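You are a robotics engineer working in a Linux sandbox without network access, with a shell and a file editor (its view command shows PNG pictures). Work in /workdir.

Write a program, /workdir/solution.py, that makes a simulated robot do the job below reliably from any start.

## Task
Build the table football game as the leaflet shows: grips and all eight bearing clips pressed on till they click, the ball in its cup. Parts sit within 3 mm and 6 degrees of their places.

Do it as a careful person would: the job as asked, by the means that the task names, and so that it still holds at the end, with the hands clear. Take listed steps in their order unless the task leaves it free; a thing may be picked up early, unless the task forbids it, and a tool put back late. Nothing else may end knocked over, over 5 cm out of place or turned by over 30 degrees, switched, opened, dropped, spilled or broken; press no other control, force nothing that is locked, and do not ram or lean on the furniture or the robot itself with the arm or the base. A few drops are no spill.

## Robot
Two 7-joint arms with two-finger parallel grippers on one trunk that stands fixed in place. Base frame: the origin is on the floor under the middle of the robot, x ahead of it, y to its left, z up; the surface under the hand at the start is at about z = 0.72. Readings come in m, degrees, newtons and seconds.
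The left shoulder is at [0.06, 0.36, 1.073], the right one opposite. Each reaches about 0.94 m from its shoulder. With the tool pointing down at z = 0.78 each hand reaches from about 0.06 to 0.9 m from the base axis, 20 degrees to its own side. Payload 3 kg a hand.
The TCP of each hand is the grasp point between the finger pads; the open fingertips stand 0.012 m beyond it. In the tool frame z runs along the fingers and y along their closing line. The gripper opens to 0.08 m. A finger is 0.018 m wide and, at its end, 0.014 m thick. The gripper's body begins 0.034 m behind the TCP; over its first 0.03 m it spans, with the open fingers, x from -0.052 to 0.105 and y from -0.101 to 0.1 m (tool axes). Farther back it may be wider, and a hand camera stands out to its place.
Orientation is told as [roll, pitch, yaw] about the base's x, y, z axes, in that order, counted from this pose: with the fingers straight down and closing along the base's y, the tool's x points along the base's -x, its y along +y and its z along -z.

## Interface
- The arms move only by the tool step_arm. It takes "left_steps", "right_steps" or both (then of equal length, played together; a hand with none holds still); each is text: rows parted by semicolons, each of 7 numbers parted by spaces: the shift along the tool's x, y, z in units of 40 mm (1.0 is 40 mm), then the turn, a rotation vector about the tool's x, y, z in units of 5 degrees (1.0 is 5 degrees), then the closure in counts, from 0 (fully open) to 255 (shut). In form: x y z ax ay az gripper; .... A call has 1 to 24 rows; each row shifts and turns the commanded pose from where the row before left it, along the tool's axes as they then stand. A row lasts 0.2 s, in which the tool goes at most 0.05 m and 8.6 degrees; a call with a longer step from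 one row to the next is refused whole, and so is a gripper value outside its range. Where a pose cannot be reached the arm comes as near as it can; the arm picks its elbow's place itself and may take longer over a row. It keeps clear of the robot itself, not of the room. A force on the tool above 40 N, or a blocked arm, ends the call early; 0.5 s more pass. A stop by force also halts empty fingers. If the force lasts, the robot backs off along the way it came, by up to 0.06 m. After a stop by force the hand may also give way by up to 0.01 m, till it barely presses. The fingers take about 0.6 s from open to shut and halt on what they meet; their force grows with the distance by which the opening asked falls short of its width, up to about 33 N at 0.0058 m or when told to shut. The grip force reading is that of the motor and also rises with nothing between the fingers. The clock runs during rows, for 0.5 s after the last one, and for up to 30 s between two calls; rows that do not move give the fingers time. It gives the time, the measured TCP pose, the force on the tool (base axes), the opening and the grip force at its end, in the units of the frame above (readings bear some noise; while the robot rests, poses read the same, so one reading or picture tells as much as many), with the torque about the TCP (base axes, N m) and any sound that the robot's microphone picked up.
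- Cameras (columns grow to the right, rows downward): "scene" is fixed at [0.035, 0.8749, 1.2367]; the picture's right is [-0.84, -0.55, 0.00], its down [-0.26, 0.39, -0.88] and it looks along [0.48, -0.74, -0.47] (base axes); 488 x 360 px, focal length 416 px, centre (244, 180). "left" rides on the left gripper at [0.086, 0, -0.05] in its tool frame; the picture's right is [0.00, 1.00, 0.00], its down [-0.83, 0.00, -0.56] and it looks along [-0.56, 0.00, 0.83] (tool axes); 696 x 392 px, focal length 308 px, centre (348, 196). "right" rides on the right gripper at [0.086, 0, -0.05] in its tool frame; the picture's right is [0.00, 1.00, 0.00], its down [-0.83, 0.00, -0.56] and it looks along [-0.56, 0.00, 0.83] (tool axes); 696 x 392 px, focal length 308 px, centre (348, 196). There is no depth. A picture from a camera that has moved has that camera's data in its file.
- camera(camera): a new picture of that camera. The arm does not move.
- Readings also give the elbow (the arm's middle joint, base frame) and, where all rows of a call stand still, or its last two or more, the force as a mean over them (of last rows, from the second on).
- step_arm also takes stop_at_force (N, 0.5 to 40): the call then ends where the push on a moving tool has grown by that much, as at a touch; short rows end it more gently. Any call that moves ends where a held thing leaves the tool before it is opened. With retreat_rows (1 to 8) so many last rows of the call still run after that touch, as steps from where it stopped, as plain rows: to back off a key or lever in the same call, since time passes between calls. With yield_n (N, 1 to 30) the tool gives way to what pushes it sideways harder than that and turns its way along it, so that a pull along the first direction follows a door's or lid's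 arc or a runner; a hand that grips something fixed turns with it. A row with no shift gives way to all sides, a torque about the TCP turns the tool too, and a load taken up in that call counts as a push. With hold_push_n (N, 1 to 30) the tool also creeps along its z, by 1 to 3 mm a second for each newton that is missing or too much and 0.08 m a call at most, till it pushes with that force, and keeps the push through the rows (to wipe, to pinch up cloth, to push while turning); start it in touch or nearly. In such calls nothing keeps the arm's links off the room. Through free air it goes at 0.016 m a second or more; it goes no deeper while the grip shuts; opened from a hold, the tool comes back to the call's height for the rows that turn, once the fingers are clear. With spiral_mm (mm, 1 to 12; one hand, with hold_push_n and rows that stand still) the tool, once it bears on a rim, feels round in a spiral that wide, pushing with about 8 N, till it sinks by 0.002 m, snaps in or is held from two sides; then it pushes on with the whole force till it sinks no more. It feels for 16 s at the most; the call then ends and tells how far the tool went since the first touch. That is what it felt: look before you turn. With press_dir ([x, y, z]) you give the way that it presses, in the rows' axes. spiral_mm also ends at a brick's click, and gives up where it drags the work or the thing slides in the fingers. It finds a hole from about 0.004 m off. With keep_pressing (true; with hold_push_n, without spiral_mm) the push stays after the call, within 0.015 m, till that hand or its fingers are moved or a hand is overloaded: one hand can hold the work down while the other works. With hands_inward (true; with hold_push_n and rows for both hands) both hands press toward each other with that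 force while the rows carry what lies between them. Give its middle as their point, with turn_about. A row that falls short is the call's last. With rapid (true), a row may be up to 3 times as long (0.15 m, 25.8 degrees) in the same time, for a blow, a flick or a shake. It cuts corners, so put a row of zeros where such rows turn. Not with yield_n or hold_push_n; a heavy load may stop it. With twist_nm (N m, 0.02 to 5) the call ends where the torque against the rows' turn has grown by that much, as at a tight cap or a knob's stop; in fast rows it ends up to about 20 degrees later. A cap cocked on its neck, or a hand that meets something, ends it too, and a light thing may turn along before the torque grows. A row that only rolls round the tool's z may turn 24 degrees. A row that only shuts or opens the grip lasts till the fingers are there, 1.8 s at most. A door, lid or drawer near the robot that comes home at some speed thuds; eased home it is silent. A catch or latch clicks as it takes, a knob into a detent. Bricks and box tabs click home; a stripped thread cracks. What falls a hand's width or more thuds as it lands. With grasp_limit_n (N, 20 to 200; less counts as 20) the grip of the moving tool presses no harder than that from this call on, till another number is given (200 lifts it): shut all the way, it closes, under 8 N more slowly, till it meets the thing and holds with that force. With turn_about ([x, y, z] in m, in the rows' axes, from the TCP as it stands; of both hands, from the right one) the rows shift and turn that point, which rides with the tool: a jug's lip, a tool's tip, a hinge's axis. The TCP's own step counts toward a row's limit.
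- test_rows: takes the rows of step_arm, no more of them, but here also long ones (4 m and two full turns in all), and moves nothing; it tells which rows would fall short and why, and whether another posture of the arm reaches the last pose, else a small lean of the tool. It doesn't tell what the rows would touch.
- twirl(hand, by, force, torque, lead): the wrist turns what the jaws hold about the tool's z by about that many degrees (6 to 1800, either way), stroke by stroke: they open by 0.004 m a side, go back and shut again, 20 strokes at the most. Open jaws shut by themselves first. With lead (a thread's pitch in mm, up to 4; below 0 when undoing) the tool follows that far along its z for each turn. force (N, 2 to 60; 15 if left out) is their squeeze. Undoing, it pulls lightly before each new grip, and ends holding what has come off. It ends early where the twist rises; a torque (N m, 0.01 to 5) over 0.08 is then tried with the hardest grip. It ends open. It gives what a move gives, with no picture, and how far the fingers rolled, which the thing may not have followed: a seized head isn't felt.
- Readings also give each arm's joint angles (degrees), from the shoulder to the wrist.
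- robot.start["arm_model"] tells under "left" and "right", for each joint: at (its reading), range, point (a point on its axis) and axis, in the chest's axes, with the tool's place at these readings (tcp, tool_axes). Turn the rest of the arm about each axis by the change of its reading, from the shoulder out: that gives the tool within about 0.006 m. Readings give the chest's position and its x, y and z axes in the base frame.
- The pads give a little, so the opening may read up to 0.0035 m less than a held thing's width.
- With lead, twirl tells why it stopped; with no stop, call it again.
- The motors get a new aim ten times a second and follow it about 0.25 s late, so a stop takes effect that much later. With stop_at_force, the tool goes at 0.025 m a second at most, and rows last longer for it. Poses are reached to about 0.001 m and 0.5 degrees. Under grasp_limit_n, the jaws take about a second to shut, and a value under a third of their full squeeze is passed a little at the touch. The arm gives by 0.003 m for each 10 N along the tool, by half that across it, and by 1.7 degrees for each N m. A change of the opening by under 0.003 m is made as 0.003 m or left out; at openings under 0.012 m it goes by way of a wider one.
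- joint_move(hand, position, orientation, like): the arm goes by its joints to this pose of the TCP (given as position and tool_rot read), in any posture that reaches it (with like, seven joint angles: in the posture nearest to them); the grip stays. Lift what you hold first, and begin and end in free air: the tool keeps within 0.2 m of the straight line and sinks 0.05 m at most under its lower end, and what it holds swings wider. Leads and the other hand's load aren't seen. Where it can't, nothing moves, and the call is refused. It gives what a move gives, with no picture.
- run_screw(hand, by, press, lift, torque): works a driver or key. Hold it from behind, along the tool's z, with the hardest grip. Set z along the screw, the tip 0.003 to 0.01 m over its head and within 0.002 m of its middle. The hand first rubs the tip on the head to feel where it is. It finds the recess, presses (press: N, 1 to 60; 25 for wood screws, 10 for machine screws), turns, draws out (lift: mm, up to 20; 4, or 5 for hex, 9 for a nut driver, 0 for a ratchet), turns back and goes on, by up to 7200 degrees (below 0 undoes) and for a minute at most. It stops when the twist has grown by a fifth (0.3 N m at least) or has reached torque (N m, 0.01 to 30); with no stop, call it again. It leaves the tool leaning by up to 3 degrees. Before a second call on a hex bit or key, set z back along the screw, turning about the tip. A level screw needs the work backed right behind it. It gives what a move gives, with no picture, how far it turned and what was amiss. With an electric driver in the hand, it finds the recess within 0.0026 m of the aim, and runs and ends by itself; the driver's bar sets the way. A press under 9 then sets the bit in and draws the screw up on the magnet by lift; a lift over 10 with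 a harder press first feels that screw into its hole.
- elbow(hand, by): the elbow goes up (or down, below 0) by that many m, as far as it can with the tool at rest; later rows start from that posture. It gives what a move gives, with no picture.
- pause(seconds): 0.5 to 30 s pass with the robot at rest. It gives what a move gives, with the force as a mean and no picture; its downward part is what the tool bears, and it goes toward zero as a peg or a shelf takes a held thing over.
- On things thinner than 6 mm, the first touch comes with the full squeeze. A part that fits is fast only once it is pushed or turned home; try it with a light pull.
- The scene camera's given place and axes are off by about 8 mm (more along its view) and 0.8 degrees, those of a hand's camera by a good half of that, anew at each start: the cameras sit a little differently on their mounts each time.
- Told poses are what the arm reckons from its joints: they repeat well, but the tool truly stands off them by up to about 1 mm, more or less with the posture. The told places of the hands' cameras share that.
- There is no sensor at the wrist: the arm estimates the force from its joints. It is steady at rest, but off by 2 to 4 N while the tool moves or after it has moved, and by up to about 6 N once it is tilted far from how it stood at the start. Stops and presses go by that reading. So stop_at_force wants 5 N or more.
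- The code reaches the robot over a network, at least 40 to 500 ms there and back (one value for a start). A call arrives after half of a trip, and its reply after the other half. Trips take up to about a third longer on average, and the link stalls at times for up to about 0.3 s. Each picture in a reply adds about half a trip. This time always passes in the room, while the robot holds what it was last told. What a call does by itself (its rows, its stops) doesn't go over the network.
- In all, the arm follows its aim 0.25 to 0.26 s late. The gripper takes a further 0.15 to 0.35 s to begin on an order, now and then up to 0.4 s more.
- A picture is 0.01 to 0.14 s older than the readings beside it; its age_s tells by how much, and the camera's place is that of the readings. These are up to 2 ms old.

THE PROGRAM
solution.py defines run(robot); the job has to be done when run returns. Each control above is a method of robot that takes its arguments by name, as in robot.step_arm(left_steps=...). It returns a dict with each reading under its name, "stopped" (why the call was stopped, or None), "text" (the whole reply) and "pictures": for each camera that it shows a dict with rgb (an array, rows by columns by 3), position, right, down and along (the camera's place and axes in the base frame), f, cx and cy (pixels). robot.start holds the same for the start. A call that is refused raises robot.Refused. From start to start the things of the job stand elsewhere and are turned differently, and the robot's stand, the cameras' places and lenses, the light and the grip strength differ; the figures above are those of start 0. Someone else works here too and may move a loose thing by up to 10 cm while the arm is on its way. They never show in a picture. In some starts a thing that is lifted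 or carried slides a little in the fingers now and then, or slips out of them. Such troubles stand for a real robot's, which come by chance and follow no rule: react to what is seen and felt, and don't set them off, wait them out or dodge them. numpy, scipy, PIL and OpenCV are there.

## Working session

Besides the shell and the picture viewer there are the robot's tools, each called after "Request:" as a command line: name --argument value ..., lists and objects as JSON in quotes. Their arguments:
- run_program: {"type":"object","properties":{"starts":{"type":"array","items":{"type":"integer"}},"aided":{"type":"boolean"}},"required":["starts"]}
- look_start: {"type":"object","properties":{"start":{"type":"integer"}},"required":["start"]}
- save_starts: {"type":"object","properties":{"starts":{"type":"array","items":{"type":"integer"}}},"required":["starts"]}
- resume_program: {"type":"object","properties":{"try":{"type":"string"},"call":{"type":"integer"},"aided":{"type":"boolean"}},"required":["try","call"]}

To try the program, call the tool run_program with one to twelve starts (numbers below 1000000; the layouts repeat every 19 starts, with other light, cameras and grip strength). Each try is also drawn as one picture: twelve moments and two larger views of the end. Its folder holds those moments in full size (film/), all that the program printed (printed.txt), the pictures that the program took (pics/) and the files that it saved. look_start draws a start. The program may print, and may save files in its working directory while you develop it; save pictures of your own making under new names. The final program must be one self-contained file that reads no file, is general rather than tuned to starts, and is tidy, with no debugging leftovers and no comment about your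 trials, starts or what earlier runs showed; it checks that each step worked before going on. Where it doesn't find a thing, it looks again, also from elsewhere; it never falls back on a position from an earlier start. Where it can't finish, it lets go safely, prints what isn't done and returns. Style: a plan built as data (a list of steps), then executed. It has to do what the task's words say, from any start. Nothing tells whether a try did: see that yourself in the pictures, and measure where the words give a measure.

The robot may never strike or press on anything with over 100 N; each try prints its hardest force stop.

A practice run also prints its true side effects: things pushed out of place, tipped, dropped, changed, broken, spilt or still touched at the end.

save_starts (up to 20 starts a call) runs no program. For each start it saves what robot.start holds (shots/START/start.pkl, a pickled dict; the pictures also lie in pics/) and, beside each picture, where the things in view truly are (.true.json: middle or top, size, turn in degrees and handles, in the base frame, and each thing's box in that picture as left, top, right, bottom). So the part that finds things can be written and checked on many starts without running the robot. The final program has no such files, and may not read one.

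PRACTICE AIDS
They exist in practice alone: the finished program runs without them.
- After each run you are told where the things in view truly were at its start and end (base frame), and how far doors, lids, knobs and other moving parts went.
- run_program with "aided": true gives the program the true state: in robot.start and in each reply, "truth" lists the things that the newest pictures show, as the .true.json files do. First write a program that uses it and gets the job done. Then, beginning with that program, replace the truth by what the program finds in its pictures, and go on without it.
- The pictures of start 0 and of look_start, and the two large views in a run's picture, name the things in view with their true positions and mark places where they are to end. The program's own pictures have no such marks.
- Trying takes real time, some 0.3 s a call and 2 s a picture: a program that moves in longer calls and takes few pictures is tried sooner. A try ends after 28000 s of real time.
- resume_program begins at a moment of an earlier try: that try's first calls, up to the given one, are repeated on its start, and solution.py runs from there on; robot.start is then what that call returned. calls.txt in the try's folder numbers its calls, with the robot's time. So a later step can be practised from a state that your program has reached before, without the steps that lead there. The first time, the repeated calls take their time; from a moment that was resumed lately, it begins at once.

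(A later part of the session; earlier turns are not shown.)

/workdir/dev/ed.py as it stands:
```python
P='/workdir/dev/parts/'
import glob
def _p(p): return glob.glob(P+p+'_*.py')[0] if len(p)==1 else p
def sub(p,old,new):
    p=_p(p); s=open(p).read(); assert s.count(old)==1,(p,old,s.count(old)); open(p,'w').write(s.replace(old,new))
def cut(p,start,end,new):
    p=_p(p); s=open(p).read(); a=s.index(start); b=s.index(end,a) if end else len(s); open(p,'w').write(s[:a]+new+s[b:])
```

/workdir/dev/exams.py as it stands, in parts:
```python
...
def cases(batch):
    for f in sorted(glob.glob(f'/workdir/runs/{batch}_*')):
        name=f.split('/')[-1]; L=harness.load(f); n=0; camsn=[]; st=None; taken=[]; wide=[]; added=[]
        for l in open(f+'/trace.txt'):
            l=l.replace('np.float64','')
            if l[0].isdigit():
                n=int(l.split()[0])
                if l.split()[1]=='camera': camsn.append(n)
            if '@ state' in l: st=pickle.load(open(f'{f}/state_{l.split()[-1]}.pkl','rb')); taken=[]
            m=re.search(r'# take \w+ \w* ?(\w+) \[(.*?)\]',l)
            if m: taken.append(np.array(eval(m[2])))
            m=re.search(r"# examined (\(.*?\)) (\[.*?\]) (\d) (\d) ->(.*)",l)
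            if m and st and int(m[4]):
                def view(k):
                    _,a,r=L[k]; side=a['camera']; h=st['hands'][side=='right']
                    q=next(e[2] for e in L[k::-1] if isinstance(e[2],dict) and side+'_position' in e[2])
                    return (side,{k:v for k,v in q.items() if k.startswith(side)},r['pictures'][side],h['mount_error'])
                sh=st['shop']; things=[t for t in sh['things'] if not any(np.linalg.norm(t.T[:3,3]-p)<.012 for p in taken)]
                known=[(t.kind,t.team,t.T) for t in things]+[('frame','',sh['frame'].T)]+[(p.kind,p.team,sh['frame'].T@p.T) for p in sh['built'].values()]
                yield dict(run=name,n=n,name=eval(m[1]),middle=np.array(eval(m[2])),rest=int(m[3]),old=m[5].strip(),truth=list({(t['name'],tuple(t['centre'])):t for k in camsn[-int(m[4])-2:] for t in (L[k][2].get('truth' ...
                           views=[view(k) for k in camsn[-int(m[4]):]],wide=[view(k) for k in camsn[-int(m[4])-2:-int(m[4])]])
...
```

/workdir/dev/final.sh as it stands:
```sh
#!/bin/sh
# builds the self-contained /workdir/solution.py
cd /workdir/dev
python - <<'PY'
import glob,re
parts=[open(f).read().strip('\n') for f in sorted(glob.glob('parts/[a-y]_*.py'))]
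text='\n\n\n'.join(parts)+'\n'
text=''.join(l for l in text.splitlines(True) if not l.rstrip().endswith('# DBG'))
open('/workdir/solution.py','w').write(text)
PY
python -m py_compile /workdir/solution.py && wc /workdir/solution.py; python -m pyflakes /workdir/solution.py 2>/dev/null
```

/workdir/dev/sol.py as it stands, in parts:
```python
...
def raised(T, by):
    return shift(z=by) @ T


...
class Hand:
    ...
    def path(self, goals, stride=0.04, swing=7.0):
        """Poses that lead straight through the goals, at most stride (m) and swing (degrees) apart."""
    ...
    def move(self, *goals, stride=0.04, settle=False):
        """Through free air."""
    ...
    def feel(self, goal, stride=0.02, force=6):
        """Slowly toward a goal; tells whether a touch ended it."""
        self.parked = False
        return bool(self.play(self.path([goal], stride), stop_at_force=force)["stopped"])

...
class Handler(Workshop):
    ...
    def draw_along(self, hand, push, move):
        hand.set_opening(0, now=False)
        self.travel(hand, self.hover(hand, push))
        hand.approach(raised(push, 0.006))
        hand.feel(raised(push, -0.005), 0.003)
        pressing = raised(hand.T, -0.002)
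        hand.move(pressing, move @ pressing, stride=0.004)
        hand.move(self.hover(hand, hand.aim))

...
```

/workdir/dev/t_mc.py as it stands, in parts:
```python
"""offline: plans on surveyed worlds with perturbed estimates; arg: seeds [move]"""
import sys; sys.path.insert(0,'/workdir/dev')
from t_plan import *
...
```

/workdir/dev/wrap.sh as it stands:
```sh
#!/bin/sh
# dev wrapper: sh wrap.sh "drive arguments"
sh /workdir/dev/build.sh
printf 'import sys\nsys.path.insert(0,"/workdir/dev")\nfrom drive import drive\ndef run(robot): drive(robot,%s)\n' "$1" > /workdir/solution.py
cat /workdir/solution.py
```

Request:
run_program --starts '[5,13]' --aided true

```text
start 5: the program ran to its end; ended at 398 s after 201 calls; force stops 1, the hardest at 40 N; side effects: none; picture: runs/024_start5/film.png
truly, at the start (base frame, m): table football frame middle [0.552, -0.037, 0.763], turned -88.0 degrees; keeper rod middle [0.59, -0.388, 0.763], turned 90.0 degrees; striker rod middle [0.65, -0.388, 0.763], turned -90.0 degrees; red goal middle [0.467, -0.23, 0.744], turned 116.0 degrees; striker rod middle [0.59, 0.308, 0.763], turned 90.0 degrees; keeper rod middle [0.65, 0.308, 0.763], turned -90.0 degrees; blue goal middle [0.385, 0.413, 0.744], turned 12.0 degrees; rod grip middle [0.449, -0.381, 0.73], turned 156.0 degrees; rod grip middle [0.405, -0.378, 0.73], turned 137.0 degrees; bearing clip middle [0.699, -0.256, 0.729], turned 142.0 degrees; bearing clip middle [0.717, -0.174, 0.729], turned 75.0 degrees; bearing clip middle [0.507, -0.425, 0.729], turned 86.0 degrees; bearing clip middle [0.495, -0.338, 0.729], turned 92.0 degrees; rod grip middle [0.495, 0.244, 0.73], turned -42.0 degrees; rod grip middle [0.544, 0.255, 0.73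], turned -31.0 degrees; bearing clip middle [0.391, 0.131, 0.729], turned -147.0 degrees
truly, at the end (base frame, m): table football frame middle [0.552, -0.037, 0.763], turned -88.0 degrees; keeper rod middle [0.59, -0.388, 0.763], turned 90.0 degrees; striker rod middle [0.65, -0.388, 0.763], turned -90.0 degrees; red goal middle [0.479, -0.267, 0.744], turned 115.0 degrees; striker rod middle [0.59, 0.308, 0.763], turned 90.0 degrees; blue goal middle [0.388, 0.411, 0.744], turned 12.0 degrees; game ball middle [0.442, 0.175, 0.73], turned 157.0 degrees; rod grip middle [0.449, -0.381, 0.73], turned 156.0 degrees; rod grip middle [0.405, -0.378, 0.73], turned 137.0 degrees; bearing clip middle [0.739, -0.255, 0.729], turned 142.0 degrees; bearing clip middle [0.717, -0.174, 0.729], turned 75.0 degrees; bearing clip middle [0.507, -0.425, 0.729], turned 86.0 degrees; bearing clip middle [0.495, -0.338, 0.729], turned 92.0 degrees; rod grip middle [0.462, 0.262, 0.73], turned -98.0 degrees; rod grip middle [0.51, 0.274, 0.73], turned -88.0 degrees; bearing clip middle [0.391, 0.131, 0.729], turned -147.0 degrees
clip 0 True wanted [20. 35.  0.] got [19. 35. -0.] clip 0 0.92
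clip 324 True wanted [40.  0.  0.] got [38.  2. -0.] clip 0 0.92
clip 504 True wanted [-40.   0.   0.] got [-38.  -1.  -0.] clip 0 0.93
grip 0 True wanted [-35.  20.   0.] got [-31.  19.   0.] grip 0 0.96
grip 432 True wanted [-35.  20.   0.] got [-32.  19.   0.] grip 0 0.97
goal 0 the left hand fell short by 36 mm (stopped in row 4 (left hand): the force on the tool passed its limit at 40 N (the readings are from after the stop); the commanded pose is now the measured one)
goal 108 True wanted [  0. -40.   0.] got [ 12. -38.  -0.] goal 0 0.89

start 13: the program ran to its end; ended at 516 s after 255 calls; force stops 0; side effects: none; picture: runs/024_start13/film.png
truly, at the start (base frame, m): table football frame middle [0.639, 0.001, 0.763], turned -87.0 degrees; keeper rod middle [0.69, -0.338, 0.763], turned 90.0 degrees; striker rod middle [0.75, -0.338, 0.763], turned -90.0 degrees; red goal middle [0.821, -0.154, 0.744], turned 100.0 degrees; striker rod middle [0.69, 0.358, 0.763], turned 90.0 degrees; keeper rod middle [0.75, 0.358, 0.763], turned -90.0 degrees; blue goal middle [0.679, 0.165, 0.744], turned 161.0 degrees; game ball middle [0.591, 0.485, 0.73], turned -80.0 degrees; rod grip middle [0.56, -0.239, 0.73], turned 172.0 degrees; rod grip middle [0.62, -0.36, 0.73], turned 159.0 degrees; bearing clip middle [0.568, -0.148, 0.729], turned 164.0 degrees; bearing clip middle [0.731, -0.154, 0.729], turned 84.0 degrees; bearing clip middle [0.426, -0.252, 0.729], turned 16.0 degrees; bearing clip middle [0.457, -0.15, 0.729], turned -129.0 degrees; rod grip middle [0.569, 0.331, 0.73], turned -66.0 degrees; rod grip middle [0.502, 0.305, 0.73], turned -41.0 degrees
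truly, at the end (base frame, m): table football frame middle [0.639, 0.001, 0.763], turned -87.0 degrees; keeper rod middle [0.69, -0.338, 0.763], turned 90.0 degrees; striker rod middle [0.75, -0.338, 0.763], turned -90.0 degrees; red goal middle [0.806, -0.168, 0.736], turned 87.0 degrees; striker rod middle [0.69, 0.358, 0.763], turned 90.0 degrees; keeper rod middle [0.75, 0.358, 0.763], turned -90.0 degrees; blue goal middle [0.627, 0.193, 0.744], turned 162.0 degrees; rod grip middle [0.56, -0.239, 0.73], turned 172.0 degrees; rod grip middle [0.588, -0.341, 0.73], turned 102.0 degrees; bearing clip middle [0.568, -0.148, 0.729], turned 164.0 degrees; bearing clip middle [0.731, -0.154, 0.729], turned 84.0 degrees; bearing clip middle [0.426, -0.252, 0.729], turned 16.0 degrees; bearing clip middle [0.457, -0.15, 0.729], turned -129.0 degrees; rod grip middle [0.555, 0.357, 0.73], turned -37.0 degrees; rod grip middle [0.502, 0.305, 0.73], turned -41.0 degrees; bearing clip middle [0.545, 0.21, 0.729], turned 82.0 degrees
clip 0 True wanted [40.  0.  0.] got [40.  0.  0.] clip 0 0.89
clip 324 True wanted [-35. -20.   0.] got [-34. -19.   0.] clip 0 0.87
clip 504 False wanted [0. 0. 0.] got [0. 0. 0.] clip 0 0.87
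grip 0 True wanted [-35.  20.   0.] got [-33.  19.  -0.] grip 0 0.97
grip 432 True wanted [-20.  35.   0.] got [-13.  26.   0.] grip 0 0.96
goal 0 True wanted [20. 35.  0.] got [-35.  56. -15.] clip 0 0.95
goal 108 True wanted [-40.   0.   0.] got [-15. -14.  -7.] goal 4 0.98
```

```bash
cd /workdir; python - <<'EOF'
import sys; sys.path.insert(0,'/workdir/dev')
from ed import *
sub('h','''        pressing = raised(hand.T, -0.002)
        hand.move(pressing, move @ pressing, stride=0.004)
''','''        hand.move(raised(hand.T, -0.0015))
        hand.feel(move @ hand.aim, 0.004, 15)
''')
EOF
sh dev/wrap.sh "maxfails=2"
```

```text
import sys
sys.path.insert(0,"/workdir/dev")
from drive import drive
def run(robot): drive(robot,maxfails=2)
```

Request:
run_program --starts '[100,101,102,103,104,105,106,107,108,109,110,111]' --aided true

```text
start 100: the program ran to its end; ended at 1316 s after 791 calls; force stops 0; side effects: none; picture: runs/025_start100/film.png
truly, at the start (base frame, m): table football frame middle [0.552, -0.037, 0.763], turned -88.0 degrees; keeper rod middle [0.59, -0.388, 0.763], turned 90.0 degrees; striker rod middle [0.65, -0.388, 0.763], turned -90.0 degrees; red goal middle [0.467, -0.23, 0.744], turned 116.0 degrees; striker rod middle [0.59, 0.308, 0.763], turned 90.0 degrees; keeper rod middle [0.65, 0.308, 0.763], turned -90.0 degrees; blue goal middle [0.385, 0.413, 0.744], turned 12.0 degrees; game ball middle [0.442, 0.175, 0.73], turned 157.0 degrees; rod grip middle [0.449, -0.381, 0.73], turned 156.0 degrees; rod grip middle [0.405, -0.378, 0.73], turned 137.0 degrees; bearing clip middle [0.699, -0.256, 0.729], turned 142.0 degrees; bearing clip middle [0.717, -0.174, 0.729], turned 75.0 degrees; bearing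 clip middle [0.507, -0.425, 0.729], turned 86.0 degrees; bearing clip middle [0.495, -0.338, 0.729], turned 92.0 degrees; rod grip middle [0.495, 0.244, 0.73], turned -42.0 degrees; rod grip middle [0.544, 0.255, 0.73], turned -31.0 degrees
truly, at the end (base frame, m): table football frame middle [0.553, -0.038, 0.763], turned -88.0 degrees; keeper rod middle [0.451, -0.058, 0.771], turned -178.0 degrees; striker rod middle [0.587, -0.055, 0.771], turned 5.0 degrees; red goal middle [0.401, -0.045, 0.757], turned 92.0 degrees; striker rod middle [0.519, -0.03, 0.771], turned 2.0 degrees; keeper rod middle [0.653, -0.026, 0.771], turned -178.0 degrees; blue goal middle [0.705, -0.038, 0.757], turned -89.0 degrees; game ball middle [0.55, 0.049, 0.811], turned -112.0 degrees; rod grip middle [0.458, -0.197, 0.782], turned -178.0 degrees; rod grip middle [0.591, -0.194, 0.782], turned -179.0 degrees; bearing clip middle [0.522, -0.133, 0.796], turned 92.0 degrees; bearing clip middle [0.517, 0.049, 0.796], turned 92.0 degrees; bearing clip middle [0.456, -0.135, 0.796], turned 91.0 degrees; bearing clip middle [0.65, 0.052, 0.796], turned 91.0 degrees; rod grip middle [0.515, 0.109, 0.782], turned 2.0 degrees; rod grip middle [0.649, 0.113, 0.782], turned -178.0 degrees
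press clip on the red keeper rod at the cup's wall: the fingers did not shut on the clip as they should
built
calls 791 t 1315 cpu 102 real 2074

start 101: the program ran to its end; ended at 1233 s after 768 calls; force stops 0; side effects: none; picture: runs/025_start101/film.png
truly, at the start (base frame, m): table football frame middle [0.596, 0.072, 0.763], turned -90.0 degrees; keeper rod middle [0.69, -0.288, 0.763], turned 90.0 degrees; striker rod middle [0.75, -0.288, 0.763], turned -90.0 degrees; red goal middle [0.779, -0.082, 0.744], turned 61.0 degrees; striker rod middle [0.69, 0.408, 0.763], turned 90.0 degrees; keeper rod middle [0.75, 0.408, 0.763], turned -90.0 degrees; blue goal middle [0.533, 0.225, 0.744], turned -81.0 degrees; game ball middle [0.584, 0.506, 0.73], turned 5.0 degrees; rod grip middle [0.639, -0.118, 0.73], turned -173.0 degrees; rod grip middle [0.463, -0.232, 0.73], turned 122.0 degrees; bearing clip middle [0.581, -0.185, 0.729], turned 48.0 degrees; bearing clip middle [0.493, -0.068, 0.729], turned -70.0 degrees; bearing clip middle [0.6, -0.396, 0.729], turned 167.0 degrees; bearing clip middle [0.524, -0.419, 0.729], turned -49.0 degrees; rod grip middle [0.615, 0.348, 0.73], turned -16.0 degrees; rod grip middle [0.547, 0.37, 0.73], turned -23.0 degrees
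truly, at the end (base frame, m): table football frame middle [0.596, 0.072, 0.763], turned -90.0 degrees; keeper rod middle [0.496, 0.058, 0.771], turned 0.0 degrees; striker rod middle [0.63, 0.056, 0.771], turned 0.0 degrees; red goal middle [0.443, 0.069, 0.757], turned 90.0 degrees; striker rod middle [0.562, 0.083, 0.771], turned 180.0 degrees; keeper rod middle [0.696, 0.081, 0.771], turned 180.0 degrees; blue goal middle [0.748, 0.068, 0.757], turned -90.0 degrees; game ball middle [0.596, 0.16, 0.811], turned -129.0 degrees; rod grip middle [0.628, -0.083, 0.782], turned 0.0 degrees; bearing clip middle [0.631, 0.159, 0.796], turned -90.0 degrees; rod grip middle [0.563, 0.222, 0.782], turned -1.0 degrees; rod grip middle [0.698, 0.22, 0.782], turned 0.0 degrees; bearing clip middle [0.563, 0.16, 0.796], turned -90.0 degrees; bearing clip middle [0.497, 0.16, 0.796], turned -90.0 degrees; bearing clip middle [0.695, -0.023, 0.796], turned 90.0 degrees; bearing clip middle [0.697, 0.159, 0.796], turned 89.0 degrees
make room: the fingers did not shut on the clip as they should
built
calls 768 t 1233 cpu 98 real 2273

start 102: the program ran to its end; ended at 1160 s after 755 calls; force stops 0; side effects: none; picture: runs/025_start102/film.png
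truly, at the start (base frame, m): table football frame middle [0.62, 0.064, 0.763], turned -90.0 degrees; keeper rod middle [0.69, -0.288, 0.763], turned 90.0 degrees; striker rod middle [0.75, -0.288, 0.763], turned -90.0 degrees; red goal middle [0.548, -0.154, 0.744], turned 155.0 degrees; striker rod middle [0.69, 0.408, 0.763], turned 90.0 degrees; keeper rod middle [0.75, 0.408, 0.763], turned -90.0 degrees; blue goal middle [0.606, 0.28, 0.744], turned -41.0 degrees; game ball middle [0.518, 0.298, 0.73], turned -121.0 degrees; rod grip middle [0.613, -0.252, 0.73], turned 128.0 degrees; rod grip middle [0.526, -0.295, 0.73], turned 174.0 degrees; bearing clip middle [0.583, -0.074, 0.729], turned -14.0 degrees; bearing clip middle [0.48, -0.225, 0.729], turned 143.0 degrees; bearing clip middle [0.455, -0.28, 0.729], turned -124.0 degrees; bearing clip middle [0.64, -0.405, 0.729], turned 48.0 degrees; rod grip middle [0.527, 0.395, 0.73], turned -45.0 degrees; rod grip middle [0.466, 0.368, 0.73], turned -32.0 degrees
truly, at the end (base frame, m): table football frame middle [0.621, 0.064, 0.763], turned -90.0 degrees; keeper rod middle [0.521, 0.048, 0.771], turned 0.0 degrees; striker rod middle [0.655, 0.049, 0.771], turned 121.0 degrees; red goal middle [0.469, 0.061, 0.757], turned 90.0 degrees; striker rod middle [0.587, 0.074, 0.771], turned 0.0 degrees; keeper rod middle [0.721, 0.075, 0.771], turned 180.0 degrees; blue goal middle [0.773, 0.061, 0.757], turned -90.0 degrees; game ball middle [0.621, 0.152, 0.811], turned 150.0 degrees; rod grip middle [0.52, -0.091, 0.782], turned 0.0 degrees; rod grip middle [0.655, -0.09, 0.782], turned 180.0 degrees; bearing clip middle [0.655, -0.03, 0.796], turned -90.0 degrees; bearing clip middle [0.521,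 -0.03, 0.796], turned 90.0 degrees; bearing clip middle [0.587, -0.03, 0.796], turned -90.0 degrees; bearing clip middle [0.721, -0.03, 0.796], turned 90.0 degrees; rod grip middle [0.587, 0.213, 0.782], turned 0.0 degrees; rod grip middle [0.721, 0.214, 0.782], turned -180.0 degrees
lower red goal: the fingers did not shut on the goal as they should
built
calls 755 t 1160 cpu 99 real 2046

start 103: the program ran to its end; ended at 1579 s after 973 calls; force stops 0; side effects: none; picture: runs/025_start103/film.png
truly, at the start (base frame, m): table football frame middle [0.667, 0.011, 0.763], turned -90.0 degrees; keeper rod middle [0.69, -0.338, 0.763], turned 90.0 degrees; striker rod middle [0.75, -0.338, 0.763], turned -90.0 degrees; red goal middle [0.69, -0.138, 0.744], turned 29.0 degrees; striker rod middle [0.69, 0.358, 0.763], turned 90.0 degrees; keeper rod middle [0.75, 0.358, 0.763], turned -90.0 degrees; blue goal middle [0.551, 0.211, 0.744], turned -21.0 degrees; game ball middle [0.487, 0.513, 0.73], turned -177.0 degrees; rod grip middle [0.564, -0.306, 0.73], turned 110.0 degrees; rod grip middle [0.631, -0.289, 0.73], turned 145.0 degrees; bearing clip middle [0.534, -0.39, 0.729], turned -68.0 degrees; bearing clip middle [0.484, -0.441, 0.729], turned -45.0 degrees; bearing clip middle [0.827, -0.156, 0.729], turned -49.0 degrees; bearing clip middle [0.577, -0.126, 0.729], turned 31.0 degrees; rod grip middle [0.605, 0.294, 0.73], turned -34.0 degrees; rod grip middle [0.578, 0.414, 0.73], turned 0.0 degrees
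truly, at the end (base frame, m): table football frame middle [0.667, 0.012, 0.763], turned -90.0 degrees; keeper rod middle [0.567, -0.004, 0.771], turned 0.0 degrees; striker rod middle [0.7, -0.004, 0.771], turned -180.0 degrees; red goal middle [0.515, 0.008, 0.757], turned 90.0 degrees; striker rod middle [0.633, 0.022, 0.771], turned 0.0 degrees; keeper rod middle [0.767, 0.023, 0.771], turned -180.0 degrees; blue goal middle [0.82, 0.009, 0.757], turned -90.0 degrees; game ball middle [0.666, 0.099, 0.811], turned 73.0 degrees; rod grip middle [0.701, -0.143, 0.782], turned -180.0 degrees; rod grip middle [0.567, -0.143, 0.782], turned -180.0 degrees; bearing clip middle [0.701, -0.082, 0.796], turned -90.0 degrees; bearing clip middle [0.767, -0.082, 0.796], turned -90.0 degrees; bearing clip middle [0.633, -0.083, 0.796], turned -90.0 degrees; bearing clip middle [0.567, -0.083, 0.796], turned -90.0 degrees; rod grip middle [0.633, 0.161, 0.782], turned -178.0 degrees; rod grip middle [0.767, 0.162, 0.782], turned 0.0 degrees
press clip on the blue keeper rod at the wall without the cup: the fingers did not shut on the clip as they should
built
calls 973 t 1579 cpu 209 real 2403

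start 104: the program ran to its end; ended at 1132 s after 719 calls; force stops 0; side effects: none; picture: runs/025_start104/film.png
truly, at the start (base frame, m): table football frame middle [0.673, 0.038, 0.763], turned -96.0 degrees; keeper rod middle [0.74, -0.288, 0.763], turned 90.0 degrees; striker rod middle [0.8, -0.288, 0.763], turned -90.0 degrees; red goal middle [0.576, -0.157, 0.744], turned -144.0 degrees; striker rod middle [0.74, 0.408, 0.763], turned 90.0 degrees; keeper rod middle [0.8, 0.408, 0.763], turned -90.0 degrees; blue goal middle [0.594, 0.357, 0.744], turned -108.0 degrees; game ball middle [0.785, 0.217, 0.73], turned 99.0 degrees; rod grip middle [0.653, -0.223, 0.73], turned 154.0 degrees; rod grip middle [0.607, -0.307, 0.73], turned 141.0 degrees; bearing clip middle [0.491, -0.257, 0.729], turned -133.0 degrees; bearing clip middle [0.503, -0.116, 0.729], turned 132.0 degrees; bearing clip middle [0.651, -0.373, 0.729], turned -117.0 degrees; bearing clip middle [0.735, -0.118, 0.729], turned -140.0 degrees; rod grip middle [0.646, 0.249, 0.73], turned -36.0 degrees; rod grip middle [0.686, 0.403, 0.73], turned -16.0 degrees
truly, at the end (base frame, m): table football frame middle [0.671, 0.038, 0.763], turned -96.0 degrees; keeper rod middle [0.571, 0.033, 0.771], turned -6.0 degrees; striker rod middle [0.703, 0.02, 0.771], turned -6.0 degrees; red goal middle [0.52, 0.051, 0.757], turned 84.0 degrees; striker rod middle [0.639, 0.053, 0.771], turned -6.0 degrees; keeper rod middle [0.771, 0.037, 0.771], turned -6.0 degrees; blue goal middle [0.822, 0.019, 0.757], turned -96.0 degrees; game ball middle [0.679, 0.125, 0.811], turned 4.0 degrees; rod grip middle [0.554, -0.105, 0.782], turned -6.0 degrees; rod grip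 middle [0.688, -0.118, 0.782], turned -6.0 degrees; bearing clip middle [0.561, -0.045, 0.796], turned 84.0 degrees; bearing clip middle [0.646, 0.129, 0.796], turned -96.0 degrees; bearing clip middle [0.694, -0.059, 0.796], turned -96.0 degrees; bearing clip middle [0.627, -0.052, 0.796], turned -96.0 degrees; rod grip middle [0.653, 0.191, 0.782], turned 174.0 degrees; rod grip middle [0.785, 0.176, 0.782], turned 174.0 degrees
built
calls 719 t 1132 cpu 87 real 2123

start 105: the program ran to its end; ended at 1330 s after 866 calls; force stops 0; side effects: none; picture: runs/025_start105/film.png
truly, at the start (base frame, m): table football frame middle [0.548, -0.055, 0.763], turned -86.0 degrees; keeper rod middle [0.59, -0.388, 0.763], turned 90.0 degrees; striker rod middle [0.65, -0.388, 0.763], turned -90.0 degrees; red goal middle [0.438, -0.254, 0.744], turned 177.0 degrees; striker rod middle [0.59, 0.308, 0.763], turned 90.0 degrees; keeper rod middle [0.65, 0.308, 0.763], turned -90.0 degrees; blue goal middle [0.738, 0.201, 0.744], turned -160.0 degrees; game ball middle [0.382, 0.149, 0.73], turned -84.0 degrees; rod grip middle [0.522, -0.345, 0.73], turned 146.0 degrees; rod grip middle [0.438, -0.327, 0.73], turned 168.0 degrees; bearing clip middle [0.331, -0.138, 0.729], turned -55.0 degrees; bearing clip middle [0.466, -0.204, 0.729], turned 7.0 degrees; bearing clip middle [0.33, -0.208, 0.729], turned 119.0 degrees; bearing clip middle [0.398, -0.449, 0.729], turned 52.0 degrees; rod grip middle [0.479, 0.26, 0.73], turned -44.0 degrees; rod grip middle [0.495, 0.367, 0.73], turned -34.0 degrees
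truly, at the end (base frame, m): table football frame middle [0.549, -0.055, 0.763], turned -86.0 degrees; keeper rod middle [0.45, -0.079, 0.771], turned 4.0 degrees; striker rod middle [0.584, -0.07, 0.771], turned 21.0 degrees; red goal middle [0.398, -0.069, 0.757], turned 94.0 degrees; striker rod middle [0.515, -0.05, 0.771], turned -34.0 degrees; keeper rod middle [0.649, -0.039, 0.771], turned -176.0 degrees; blue goal middle [0.701, -0.048, 0.757], turned -86.0 degrees; game ball middle [0.543, 0.031, 0.811], turned 8.0 degrees; rod grip middle [0.593, -0.209, 0.782], turned 4.0 degrees; rod grip middle [0.459, -0.217, 0.782], turned -176.0 degrees; bearing clip middle [0.643, 0.039, 0.796], turned 94.0 degrees; bearing clip middle [0.522, -0.152, 0.796], turned -86.0 degrees; bearing clip middle [0.456, -0.156, 0.796], turned 94.0 degrees; bearing clip middle [0.589, -0.147, 0.796], turned -86.0 degrees; rod grip middle [0.506, 0.089, 0.782], turned -176.0 degrees; rod grip middle [0.639, 0.1, 0.782], turned 4.0 degrees
press clip on the red striker rod at the wall without the cup: the fingers did not shut on the clip as they should
press blue grip on the blue keeper rod: the left hand has met something
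built
calls 866 t 1330 cpu 135 real 2366

start 106: the program ran to its end; ended at 1648 s after 1067 calls; force stops 0; side effects: none; picture: runs/025_start106/film.png
truly, at the start (base frame, m): table football frame middle [0.598, -0.045, 0.763], turned 88.0 degrees; keeper rod middle [0.69, -0.388, 0.763], turned 90.0 degrees; striker rod middle [0.75, -0.388, 0.763], turned -90.0 degrees; red goal middle [0.543, -0.463, 0.744], turned 114.0 degrees; striker rod middle [0.69, 0.308, 0.763], turned 90.0 degrees; keeper rod middle [0.75, 0.308, 0.763], turned -90.0 degrees; blue goal middle [0.52, 0.277, 0.744], turned -106.0 degrees; game ball middle [0.635, 0.149, 0.73], turned -104.0 degrees; rod grip middle [0.6, -0.286, 0.73], turned 120.0 degrees; rod grip middle [0.609, -0.435, 0.73], turned 118.0 degrees; bearing clip middle [0.468, -0.325, 0.729], turned 91.0 degrees; bearing clip middle [0.522, -0.292, 0.729], turned 142.0 degrees; bearing clip middle [0.468, -0.234, 0.729], turned 54.0 degrees; bearing clip middle [0.631, -0.218, 0.729], turned -132.0 degrees; rod grip middle [0.595, 0.214, 0.73], turned -38.0 degrees; rod grip middle [0.599, 0.331, 0.73], turned -19.0 degrees
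truly, at the end (base frame, m): table football frame middle [0.599, -0.044, 0.763], turned 89.0 degrees; keeper rod middle [0.699, -0.03, 0.771], turned 179.0 degrees; striker rod middle [0.565, -0.027, 0.771], turned 179.0 degrees; red goal middle [0.751, -0.044, 0.757], turned -91.0 degrees; striker rod middle [0.632, -0.055, 0.771], turned 44.0 degrees; keeper rod middle [0.498, -0.051, 0.771], turned -1.0 degrees; blue goal middle [0.447, -0.037, 0.757], turned 89.0 degrees; game ball middle [0.597, -0.132, 0.811], turned -110.0 degrees; rod grip middle [0.703, 0.109, 0.782], turned 179.0 degrees; rod grip middle [0.568, 0.112, 0.782], turned -1.0 degrees; bearing clip middle [0.563, -0.131, 0.796], turned -91.0 degrees; bearing clip middle [0.697, -0.134, 0.796], turned 89.0 degrees; bearing clip middle [0.631, -0.132, 0.796], turned -91.0 degrees; bearing clip middle [0.567, 0.051, 0.796], turned -91.0 degrees; rod grip middle [0.495, -0.19, 0.782], turned -1.0 degrees; rod grip middle [0.629, -0.194, 0.782], turned 178.0 degrees
lower red goal: the goal does not go in
lower blue goal: the goal does not go in
built
calls 1067 t 1648 cpu 164 real 2678

start 107: the program ran to its end; ended at 2307 s after 1363 calls; force stops 1, the hardest at 40 N; side effects: none; picture: runs/025_start107/film.png
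truly, at the start (base frame, m): table football frame middle [0.447, 0.027, 0.763], turned 89.0 degrees; keeper rod middle [0.54, -0.338, 0.763], turned 90.0 degrees; striker rod middle [0.6, -0.338, 0.763], turned -90.0 degrees; red goal middle [0.66, -0.024, 0.744], turned 97.0 degrees; striker rod middle [0.54, 0.358, 0.763], turned 90.0 degrees; keeper rod middle [0.6, 0.358, 0.763], turned -90.0 degrees; blue goal middle [0.309, 0.296, 0.744], turned -79.0 degrees; game ball middle [0.477, 0.205, 0.73], turned -53.0 degrees; rod grip middle [0.32, -0.273, 0.73], turned 131.0 degrees; rod grip middle [0.488, -0.315, 0.73], turned 174.0 degrees; bearing clip middle [0.534, -0.137, 0.729], turned -58.0 degrees; bearing clip middle [0.355, -0.358, 0.729], turned -97.0 degrees; rod grip middle [0.452, 0.321, 0.73], turned -13.0 degrees; rod grip middle [0.46, 0.455, 0.73], turned -50.0 degrees; bearing clip middle [0.425, 0.21, 0.729], turned 146.0 degrees; bearing clip middle [0.35, 0.477, 0.729], turned 11.0 degrees
truly, at the end (base frame, m): table football frame middle [0.445, 0.027, 0.763], turned 89.0 degrees; keeper rod middle [0.548, 0.042, 0.771], turned -1.0 degrees; striker rod middle [0.412, 0.044, 0.771], turned -159.0 degrees; red goal middle [0.598, 0.027, 0.757], turned -91.0 degrees; striker rod middle [0.479, 0.019, 0.771], turned 158.0 degrees; keeper rod middle [0.345, 0.019, 0.771], turned -1.0 degrees; blue goal middle [0.293, 0.033, 0.757], turned 89.0 degrees; game ball middle [0.444, -0.061, 0.811], turned -128.0 degrees; rod grip middle [0.414, 0.183, 0.782], turned 179.0 degrees; rod grip middle [0.548, 0.181, 0.782], turned -1.0 degrees; bearing clip middle [0.41, -0.06, 0.796], turned 89.0 degrees; bearing clip middle [0.478, -0.061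, 0.796], turned -91.0 degrees; bearing clip middle [0.547, 0.119, 0.796], turned 89.0 degrees; bearing clip middle [0.347, 0.123, 0.796], turned -91.0 degrees; rod grip middle [0.477, -0.12, 0.782], turned -1.0 degrees; rod grip middle [0.342, -0.12, 0.782], turned -1.0 degrees
make room: the left arm was stopped: stopped (left hand): the held thing left the tool; the commanded pose is now the measured one
make room: the left hand fell short by 5 mm (stopped in row 3 (left hand): the held thing left the tool; the commanded pose is now the measured one)
make room: the clip has slipped out
press red grip on the red striker rod: the left arm was stopped: stopped (left hand): the held thing left the tool; the commanded pose is now the measured one
press blue grip on the blue keeper rod: the left hand has met something
press blue grip on the blue keeper rod: the left hand has met something
straighten on the blue keeper rod: the rod does not stay straight
built
calls 1363 t 2307 cpu 208 real 3016

start 108: the program ran to its end; ended at 1474 s after 976 calls; force stops 0; side effects: none; picture: runs/025_start108/film.png
truly, at the start (base frame, m): table football frame middle [0.639, 0.001, 0.763], turned -87.0 degrees; keeper rod middle [0.69, -0.338, 0.763], turned 90.0 degrees; striker rod middle [0.75, -0.338, 0.763], turned -90.0 degrees; red goal middle [0.821, -0.154, 0.744], turned 100.0 degrees; striker rod middle [0.69, 0.358, 0.763], turned 90.0 degrees; keeper rod middle [0.75, 0.358, 0.763], turned -90.0 degrees; blue goal middle [0.679, 0.165, 0.744], turned 161.0 degrees; game ball middle [0.591, 0.485, 0.73], turned -80.0 degrees; rod grip middle [0.56, -0.239, 0.73], turned 172.0 degrees; rod grip middle [0.62, -0.36, 0.73], turned 159.0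 degrees; bearing clip middle [0.568, -0.148, 0.729], turned 164.0 degrees; bearing clip middle [0.731, -0.154, 0.729], turned 84.0 degrees; bearing clip middle [0.426, -0.252, 0.729], turned 16.0 degrees; bearing clip middle [0.457, -0.15, 0.729], turned -129.0 degrees; rod grip middle [0.569, 0.331, 0.73], turned -66.0 degrees; rod grip middle [0.502, 0.305, 0.73], turned -41.0 degrees
truly, at the end (base frame, m): table football frame middle [0.641, -0.001, 0.763], turned -88.0 degrees; keeper rod middle [0.541, -0.022, 0.771], turned 2.0 degrees; striker rod middle [0.675, -0.017, 0.771], turned 2.0 degrees; red goal middle [0.488, -0.009, 0.757], turned 92.0 degrees; striker rod middle [0.607, 0.006, 0.771], turned -3.0 degrees; keeper rod middle [0.741, 0.012, 0.771], turned -178.0 degrees; blue goal middle [0.793, 0.001, 0.757], turned -88.0 degrees; game ball middle [0.638, 0.086, 0.811], turned -167.0 degrees; rod grip middle [0.546, -0.161, 0.782], turned 2.0 degrees; rod grip middle [0.68, -0.156, 0.782], turned 10.0 degrees; bearing clip middle [0.61, -0.096, 0.796], turned -88.0 degrees; bearing clip middle [0.678, -0.094, 0.796], turned -88.0 degrees; bearing clip middle [0.744, -0.091, 0.796], turned 92.0 degrees; bearing clip middle [0.544, -0.099, 0.796], turned -88.0 degrees; rod grip middle [0.736, 0.151, 0.782], turned 2.0 degrees; rod grip middle [0.602, 0.145, 0.782], turned 1.0 degrees
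built
calls 976 t 1474 cpu 166 real 2441

start 109: the program ran to its end; ended at 2034 s after 1141 calls; force stops 0; side effects: none; picture: runs/025_start109/film.png
truly, at the start (base frame, m): table football frame middle [0.606, -0.079, 0.763], turned -91.0 degrees; keeper rod middle [0.69, -0.438, 0.763], turned 90.0 degrees; striker rod middle [0.75, -0.438, 0.763], turned -90.0 degrees; red goal middle [0.739, -0.236, 0.744], turned 3.0 degrees; striker rod middle [0.69, 0.258, 0.763], turned 90.0 degrees; keeper rod middle [0.75, 0.258, 0.763], turned -90.0 degrees; blue goal middle [0.549, 0.093, 0.744], turned 164.0 degrees; game ball middle [0.458, 0.189, 0.73], turned -148.0 degrees; rod grip middle [0.601, -0.397, 0.73], turned 177.0 degrees; rod grip middle [0.527, -0.513, 0.73], turned 122.0 degrees; bearing clip middle [0.818, -0.266, 0.729], turned 90.0 degrees; bearing clip middle [0.484, -0.277, 0.729], turned -170.0 degrees; bearing clip middle [0.652, -0.256, 0.729], turned -72.0 degrees; bearing clip middle [0.58, -0.458, 0.729], turned 142.0 degrees; rod grip middle [0.625, 0.216, 0.73], turned -47.0 degrees; rod grip middle [0.569, 0.176, 0.73], turned -44.0 degrees
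truly, at the end (base frame, m): table football frame middle [0.609, -0.079, 0.763], turned -91.0 degrees; keeper rod middle [0.508, -0.094, 0.771], turned -1.0 degrees; striker rod middle [0.642, -0.097, 0.771], turned -1.0 degrees; red goal middle [0.456, -0.08, 0.757], turned 90.0 degrees; striker rod middle [0.575, -0.071, 0.771], turned 179.0 degrees; keeper rod middle [0.709, -0.072, 0.771], turned -1.0 degrees; blue goal middle [0.761, -0.085, 0.757], turned -91.0 degrees; game ball middle [0.61, 0.008, 0.811], turned 72.0 degrees; rod grip middle [0.64, -0.236, 0.782], turned -1.0 degrees; rod grip middle [0.505, -0.233, 0.782], turned -1.0 degrees; bearing clip middle [0.71, 0.007, 0.796], turned -91.0 degrees; bearing clip middle [0.507, -0.172, 0.796], turned 89.0 degrees; bearing clip middle [0.573, -0.173, 0.796], turned 89.0 degrees; bearing clip middle [0.641, -0.174, 0.796], turned -91.0 degrees; rod grip middle [0.577, 0.068, 0.782], turned -1.0 degrees; rod grip middle [0.711, 0.067, 0.782], turned -3.0 degrees
lower blue goal: the goal could not be taken
lower blue goal: the goal could not be taken
lower blue goal: the goal could not be taken
built
calls 1141 t 2034 cpu 273 real 2827

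start 110: the program ran to its end; ended at 1156 s after 776 calls; force stops 0; side effects: none; picture: runs/025_start110/film.png
truly, at the start (base frame, m): table football frame middle [0.478, -0.113, 0.763], turned -91.0 degrees; keeper rod middle [0.54, -0.438, 0.763], turned 90.0 degrees; striker rod middle [0.6, -0.438, 0.763], turned -90.0 degrees; red goal middle [0.657, -0.278, 0.744], turned -72.0 degrees; striker rod middle [0.54, 0.258, 0.763], turned 90.0 degrees; keeper rod middle [0.6, 0.258, 0.763], turned -90.0 degrees; blue goal middle [0.663, 0.23, 0.744], turned -136.0 degrees; game ball middle [0.293, 0.366, 0.73], turned 71.0 degrees; rod grip middle [0.334, -0.337, 0.73], turned -174.0 degrees; rod grip middle [0.402, -0.529, 0.73], turned 111.0 degrees; bearing clip middle [0.437, 0.025, 0.729], turned 69.0 degrees; bearing clip middle [0.468, -0.374, 0.729], turned -69.0 degrees; bearing clip middle [0.44, -0.317, 0.729], turned -121.0 degrees; bearing clip middle [0.317, -0.467, 0.729], turned 4.0 degrees; rod grip middle [0.487, 0.24, 0.73], turned -29.0 degrees; rod grip middle [0.461, 0.344, 0.73], turned 1.0 degrees
truly, at the end (base frame, m): table football frame middle [0.48, -0.112, 0.763], turned -91.0 degrees; keeper rod middle [0.378, -0.127, 0.771], turned 179.0 degrees; striker rod middle [0.514, -0.13, 0.771], turned -1.0 degrees; red goal middle [0.328, -0.112, 0.757], turned 89.0 degrees; striker rod middle [0.447, -0.102, 0.771], turned -4.0 degrees; keeper rod middle [0.581, -0.104, 0.771], turned 179.0 degrees; blue goal middle [0.632, -0.118, 0.757], turned -91.0 degrees; game ball middle [0.482, -0.025, 0.811], turned 73.0 degrees; rod grip middle [0.378, -0.266, 0.782], turned 178.0 degrees; rod grip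 middle [0.511, -0.269, 0.782], turned 178.0 degrees; bearing clip middle [0.578, -0.209, 0.796], turned -91.0 degrees; bearing clip middle [0.378, -0.204, 0.796], turned 89.0 degrees; bearing clip middle [0.444, -0.206, 0.796], turned -91.0 degrees; bearing clip middle [0.512, -0.207, 0.796], turned 89.0 degrees; rod grip middle [0.45, 0.036, 0.782], turned -1.0 degrees; rod grip middle [0.584, 0.035, 0.782], turned 179.0 degrees
built
calls 776 t 1156 cpu 92 real 2099

start 111: the program ran to its end; ended at 1205 s after 824 calls; force stops 0; side effects: none; picture: runs/025_start111/film.png
truly, at the start (base frame, m): table football frame middle [0.545, -0.003, 0.763], turned -102.0 degrees; keeper rod middle [0.59, -0.388, 0.763], turned 90.0 degrees; striker rod middle [0.65, -0.388, 0.763], turned -90.0 degrees; red goal middle [0.361, -0.436, 0.744], turned 130.0 degrees; striker rod middle [0.59, 0.308, 0.763], turned 90.0 degrees; keeper rod middle [0.65, 0.308, 0.763], turned -90.0 degrees; blue goal middle [0.387, 0.201, 0.744], turned 2.0 degrees; game ball middle [0.465, 0.454, 0.73], turned 138.0 degrees; rod grip middle [0.536, -0.282, 0.73], turned 164.0 degrees; rod grip middle [0.537, -0.42, 0.73], turned 173.0 degrees; bearing clip middle [0.376, -0.186, 0.729], turned 137.0 degrees; bearing clip middle [0.451, -0.228, 0.729], turned -36.0 degrees; bearing clip middle [0.433, -0.408, 0.729], turned -121.0 degrees; bearing clip middle [0.564, -0.208, 0.729], turned -156.0 degrees; rod grip middle [0.542, 0.227, 0.73], turned -46.0 degrees; rod grip middle [0.504, 0.354, 0.73], turned -32.0 degrees
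truly, at the end (base frame, m): table football frame middle [0.544, -0.001, 0.763], turned -102.0 degrees; keeper rod middle [0.443, 0.003, 0.771], turned -12.0 degrees; striker rod middle [0.573, -0.025, 0.771], turned 163.0 degrees; red goal middle [0.394, 0.026, 0.757], turned 78.0 degrees; striker rod middle [0.513, 0.015, 0.771], turned -96.0 degrees; keeper rod middle [0.643, -0.014, 0.771], turned 168.0 degrees; blue goal middle [0.692, -0.036, 0.757], turned -102.0 degrees; game ball middle [0.561, 0.085, 0.811], turned -53.0 degrees; rod grip middle [0.414, -0.133, 0.782], turned -12.0 degrees; rod grip middle [0.545, -0.161, 0.782], turned -12.0 degrees; bearing clip middle [0.426, -0.074, 0.796], turned 78.0 degrees; bearing clip middle [0.659, 0.064, 0.796], turned -102.0 degrees; bearing clip middle [0.491, -0.087, 0.796], turned 78.0 degrees; bearing clip middle [0.595, 0.078, 0.796], turned -102.0 degrees; rod grip middle [0.672, 0.123, 0.782], turned -12.0 degrees; rod grip middle [0.541, 0.152, 0.782], turned -12.0 degrees
built
calls 824 t 1205 cpu 133 real 1927
```

```bash
cd /workdir; f() { grep -E '^[0-9]|# |TROUBLE' runs/$1/trace.txt | awk '/^[0-9]/{n=$1;next} {print n,$0}' | sed 's/np.float64//g; s/, /,/g'; }; f 025_start106 | awk '/STEP 2 /,/STEP 4 /' | grep -v "fallen options\|alike\|# noted $" | cut -c1-170 | head -70
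```

```text
202    ## STEP 2 lower red goal cpu70 real520
202    # take right red goal [0.5443,-0.462,0.72] grasp [-8.5,0.0,42.0] 0.0 0.0
208    # inspect goal 0.76 2914 [2.09,0.12,0.0,0.0,-0.0,-2.81]
212    # load goal [0.6,0.6,0.44,0.44,0.44] 124 w58.0 [-0.68,2.1,-0.0] true[-3.2,-1.8,0.2] tilt0
217    # load goal [0.29,0.27,0.29,0.29,0.3] 66 w58.0 [1.36,-4.94,0.0] true[3.3,-0.3,0.1] tilt0
217    # frame 0.78 668 [0.45,0.62,-0.02,-1.92,-0.82,-0.34]
219    # enter (1.3,0) h48.4 [0.5998,-0.4368]
223    # enter (1.3,1) h3.5 [0.53,1.42]
226    # enter (-0.4,1) h3.6 [-0.8605,0.8869]
229    # enter (-1.2,1) h3.6 [-1.1627,0.9804]
232    # enter (-2.2,1) h3.5 [-3.06,0.87]
235    # enter (-3.4,1) h3.5 [-4.06,0.85]
236    # TROUBLE lower red goal the goal does not go in
237    # set down goal [0.54,-0.42,0.72] 0.0
260    # examined ('goal','red') [0.54,-0.42,0.7438] 0 4 -> [0.5373,-0.4229,0.7438] 0 0.8227 8224.805 | red goal true[-0.3,-0.1,0.2] tilt0 h48
267    # take right red goal [0.5373,-0.4229,0.72] grasp [-8.5,-0.0,42.0] 0.0 0.0
270    # inspect goal 0.82 15117 [0.24,0.04,-0.0,0.0,-0.0,2.62]
274    # load goal [0.72,0.72,0.72,0.72,0.0] 171 w58.0 [-0.0827,0.1485,-0.0006] true[-0.6,-0.2,0.2] tilt0
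279    # load goal [0.97,0.97,0.97,0.27,0.26] 169 w58.0 [0.2465,-0.0247,-0.0002] true[-0.1,-0.4,0.2] tilt0
279    # frame 0.92 986 [-0.24,0.52,-0.14,0.54,0.78,1.84]
282    # enter (1.3,0) h0.0 [0.0414,0.2108]
285    # seated goal 0.70 179 [0.22,-0.18,0.47,0.37,31.2,1.48]
285    ## STEP 3 lower blue goal cpu82 real741
285    # take left blue goal [0.5186,0.2782,0.72] grasp [-8.5,0.0,42.0] 0.0 0.0
291    # inspect goal 0.84 7550 [3.06,0.49,0.0,0.0,-0.0,2.36]
295    # load goal [0.65,0.65,0.57,0.48,0.47] 126 w58.0 [0.4,1.63,-0.0] true[4.5,-1.3,0.2] tilt0
300    # load goal [0.3,0.3,0.29,0.3,0.24] 67 w58.0 [1.88,3.59,0.0] true[-4.1,-0.3,0.2] tilt0
300    # frame 0.89 637 [0.36,-1.0,0.2,-1.2,2.4,-6.44]
303    # enter (1.3,0) h8.3 [1.75,-0.59]
306    # enter (1.3,1) h8.4 [1.42,0.6]
309    # enter (1.3,-1) h8.5 [1.57,-1.2]
312    # enter (2.6,0) h8.4 [2.74,-0.27]
315    # enter (2.6,1.8) h8.4 [2.4,1.33]
318    # enter (2.6,-1.8) h8.4 [2.68,-1.57]
321    # enter (4,0) h8.3 [3.85,-0.34]
322    # TROUBLE lower blue goal the goal does not go in
323    # set down goal [0.49,0.26,0.72] 0.0
346    # examined ('goal','blue') [0.49,0.26,0.7438] 0 4 -> [0.4855,0.2606,0.7438] 0 0.8376 6376.8887 | blue goal true[0.5,-0.6,0.2] tilt0 h48
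355    # take left blue goal [0.4855,0.2606,0.72] grasp [-8.5,-0.0,42.0] 0.0 0.0
360    # inspect goal 0.89 13234 [0.84,0.2413,-0.0,0.0,-0.0,0.0052]
364    # load goal [0.83,0.83,0.82,0.82,0.08] 165 w58.0 [-0.7624,-0.0184,-0.0007] true[-0.3,0.2,0.2] tilt0
369    # load goal [0.81,0.82,0.81,0.81,0.81] 165 w58.0 [0.1118,-0.1711,-0.0003] true[0.2,0.2,0.1] tilt0
369    # frame 0.96 1000 [0.66,-0.25,-0.3,0.45,0.36,1.82]
372    # enter (1.3,0) h0.3 [1.39,-0.13]
375    # seated goal 0.57 186 [1.04,0.28,0.39,-0.87,26.22,0.18]
375    ## STEP 4 make room cpu96 real957
```

```bash
cd /workdir; f() { grep -E '^[0-9]|# |TROUBLE' runs/$1/trace.txt | awk '/^[0-9]/{n=$1;next} {print n,$0}' | sed 's/np.float64//g; s/, /,/g'; }; f 025_start109 | awk '/STEP 3 /,/STEP 4 /' | grep -v "fallen options\|alike\|# noted $" | cut -c1-170 | (head -24; echo ...; tail -22)
```

```text
155    ## STEP 3 lower blue goal cpu33 real382
155    # take right blue goal [0.5491,0.0903,0.72] grasp [-8.5,0.0,42.0] 0.0 0.0
159    # inspect goal 0.50 1087 [5.11,0.48,0.0,0.0,-0.0,3139.48]
168    # noted bgoal:0.84@549,93
168    # take right blue goal [0.5492,0.0932,0.72] grasp [-8.5,0.0,42.0] 0.0 0.0
173    # inspect goal 0.74 1140 [-3.33,-0.35,-0.0,0.0,0.0,3135.44]
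173    # take right blue goal [0.5486,0.0899,0.72] grasp [-8.5,0.0,42.0] 0.0 0.0
177    # inspect goal 0.51 665 [4.57,0.46,0.0,0.0,0.0,-3138.21]
186    # noted bgoal:0.83@549,93
186    # take right blue goal [0.5491,0.0931,0.72] grasp [-8.5,0.0,42.0] 0.0 0.0
191    # inspect goal 0.50 1161 [0.99,-0.14,-0.0,-0.0,-0.0,40.3]
200    # noted bgoal:0.92@549,93
200    # take right blue goal [0.5491,0.0932,0.72] grasp [-8.5,0.0,42.0] 0.0 0.0
205    # inspect goal 0.77 1126 [-3.11,-0.65,-0.0,0.0,-0.0,3136.11]
205    # take right blue goal [0.5489,0.0901,0.72] grasp [-8.5,0.0,42.0] 0.0 0.0
209    # inspect goal 0.34 1126 [-3.95,1.96,-0.0,-0.0,0.0,1840.14]
218    # noted bgoal:0.84@549,93
218    # take right blue goal [0.5492,0.093,0.72] grasp [-8.5,0.0,42.0] 0.0 0.0
223    # inspect goal 0.52 747 [0.69,-0.23,-0.0,-0.0,0.0,33.89]
232    # noted bgoal:0.87@549,93
232    # take right blue goal [0.5492,0.0931,0.72] grasp [-8.5,0.0,42.0] 0.0 0.0
237    # inspect goal 0.50 887 [3.02,-0.68,-0.0,0.0,-0.0,-7.63]
246    # noted bgoal:0.89@549,93
246    # take right blue goal [0.5492,0.0932,0.72] grasp [-8.5,0.0,42.0] 0.0 0.0
...
```

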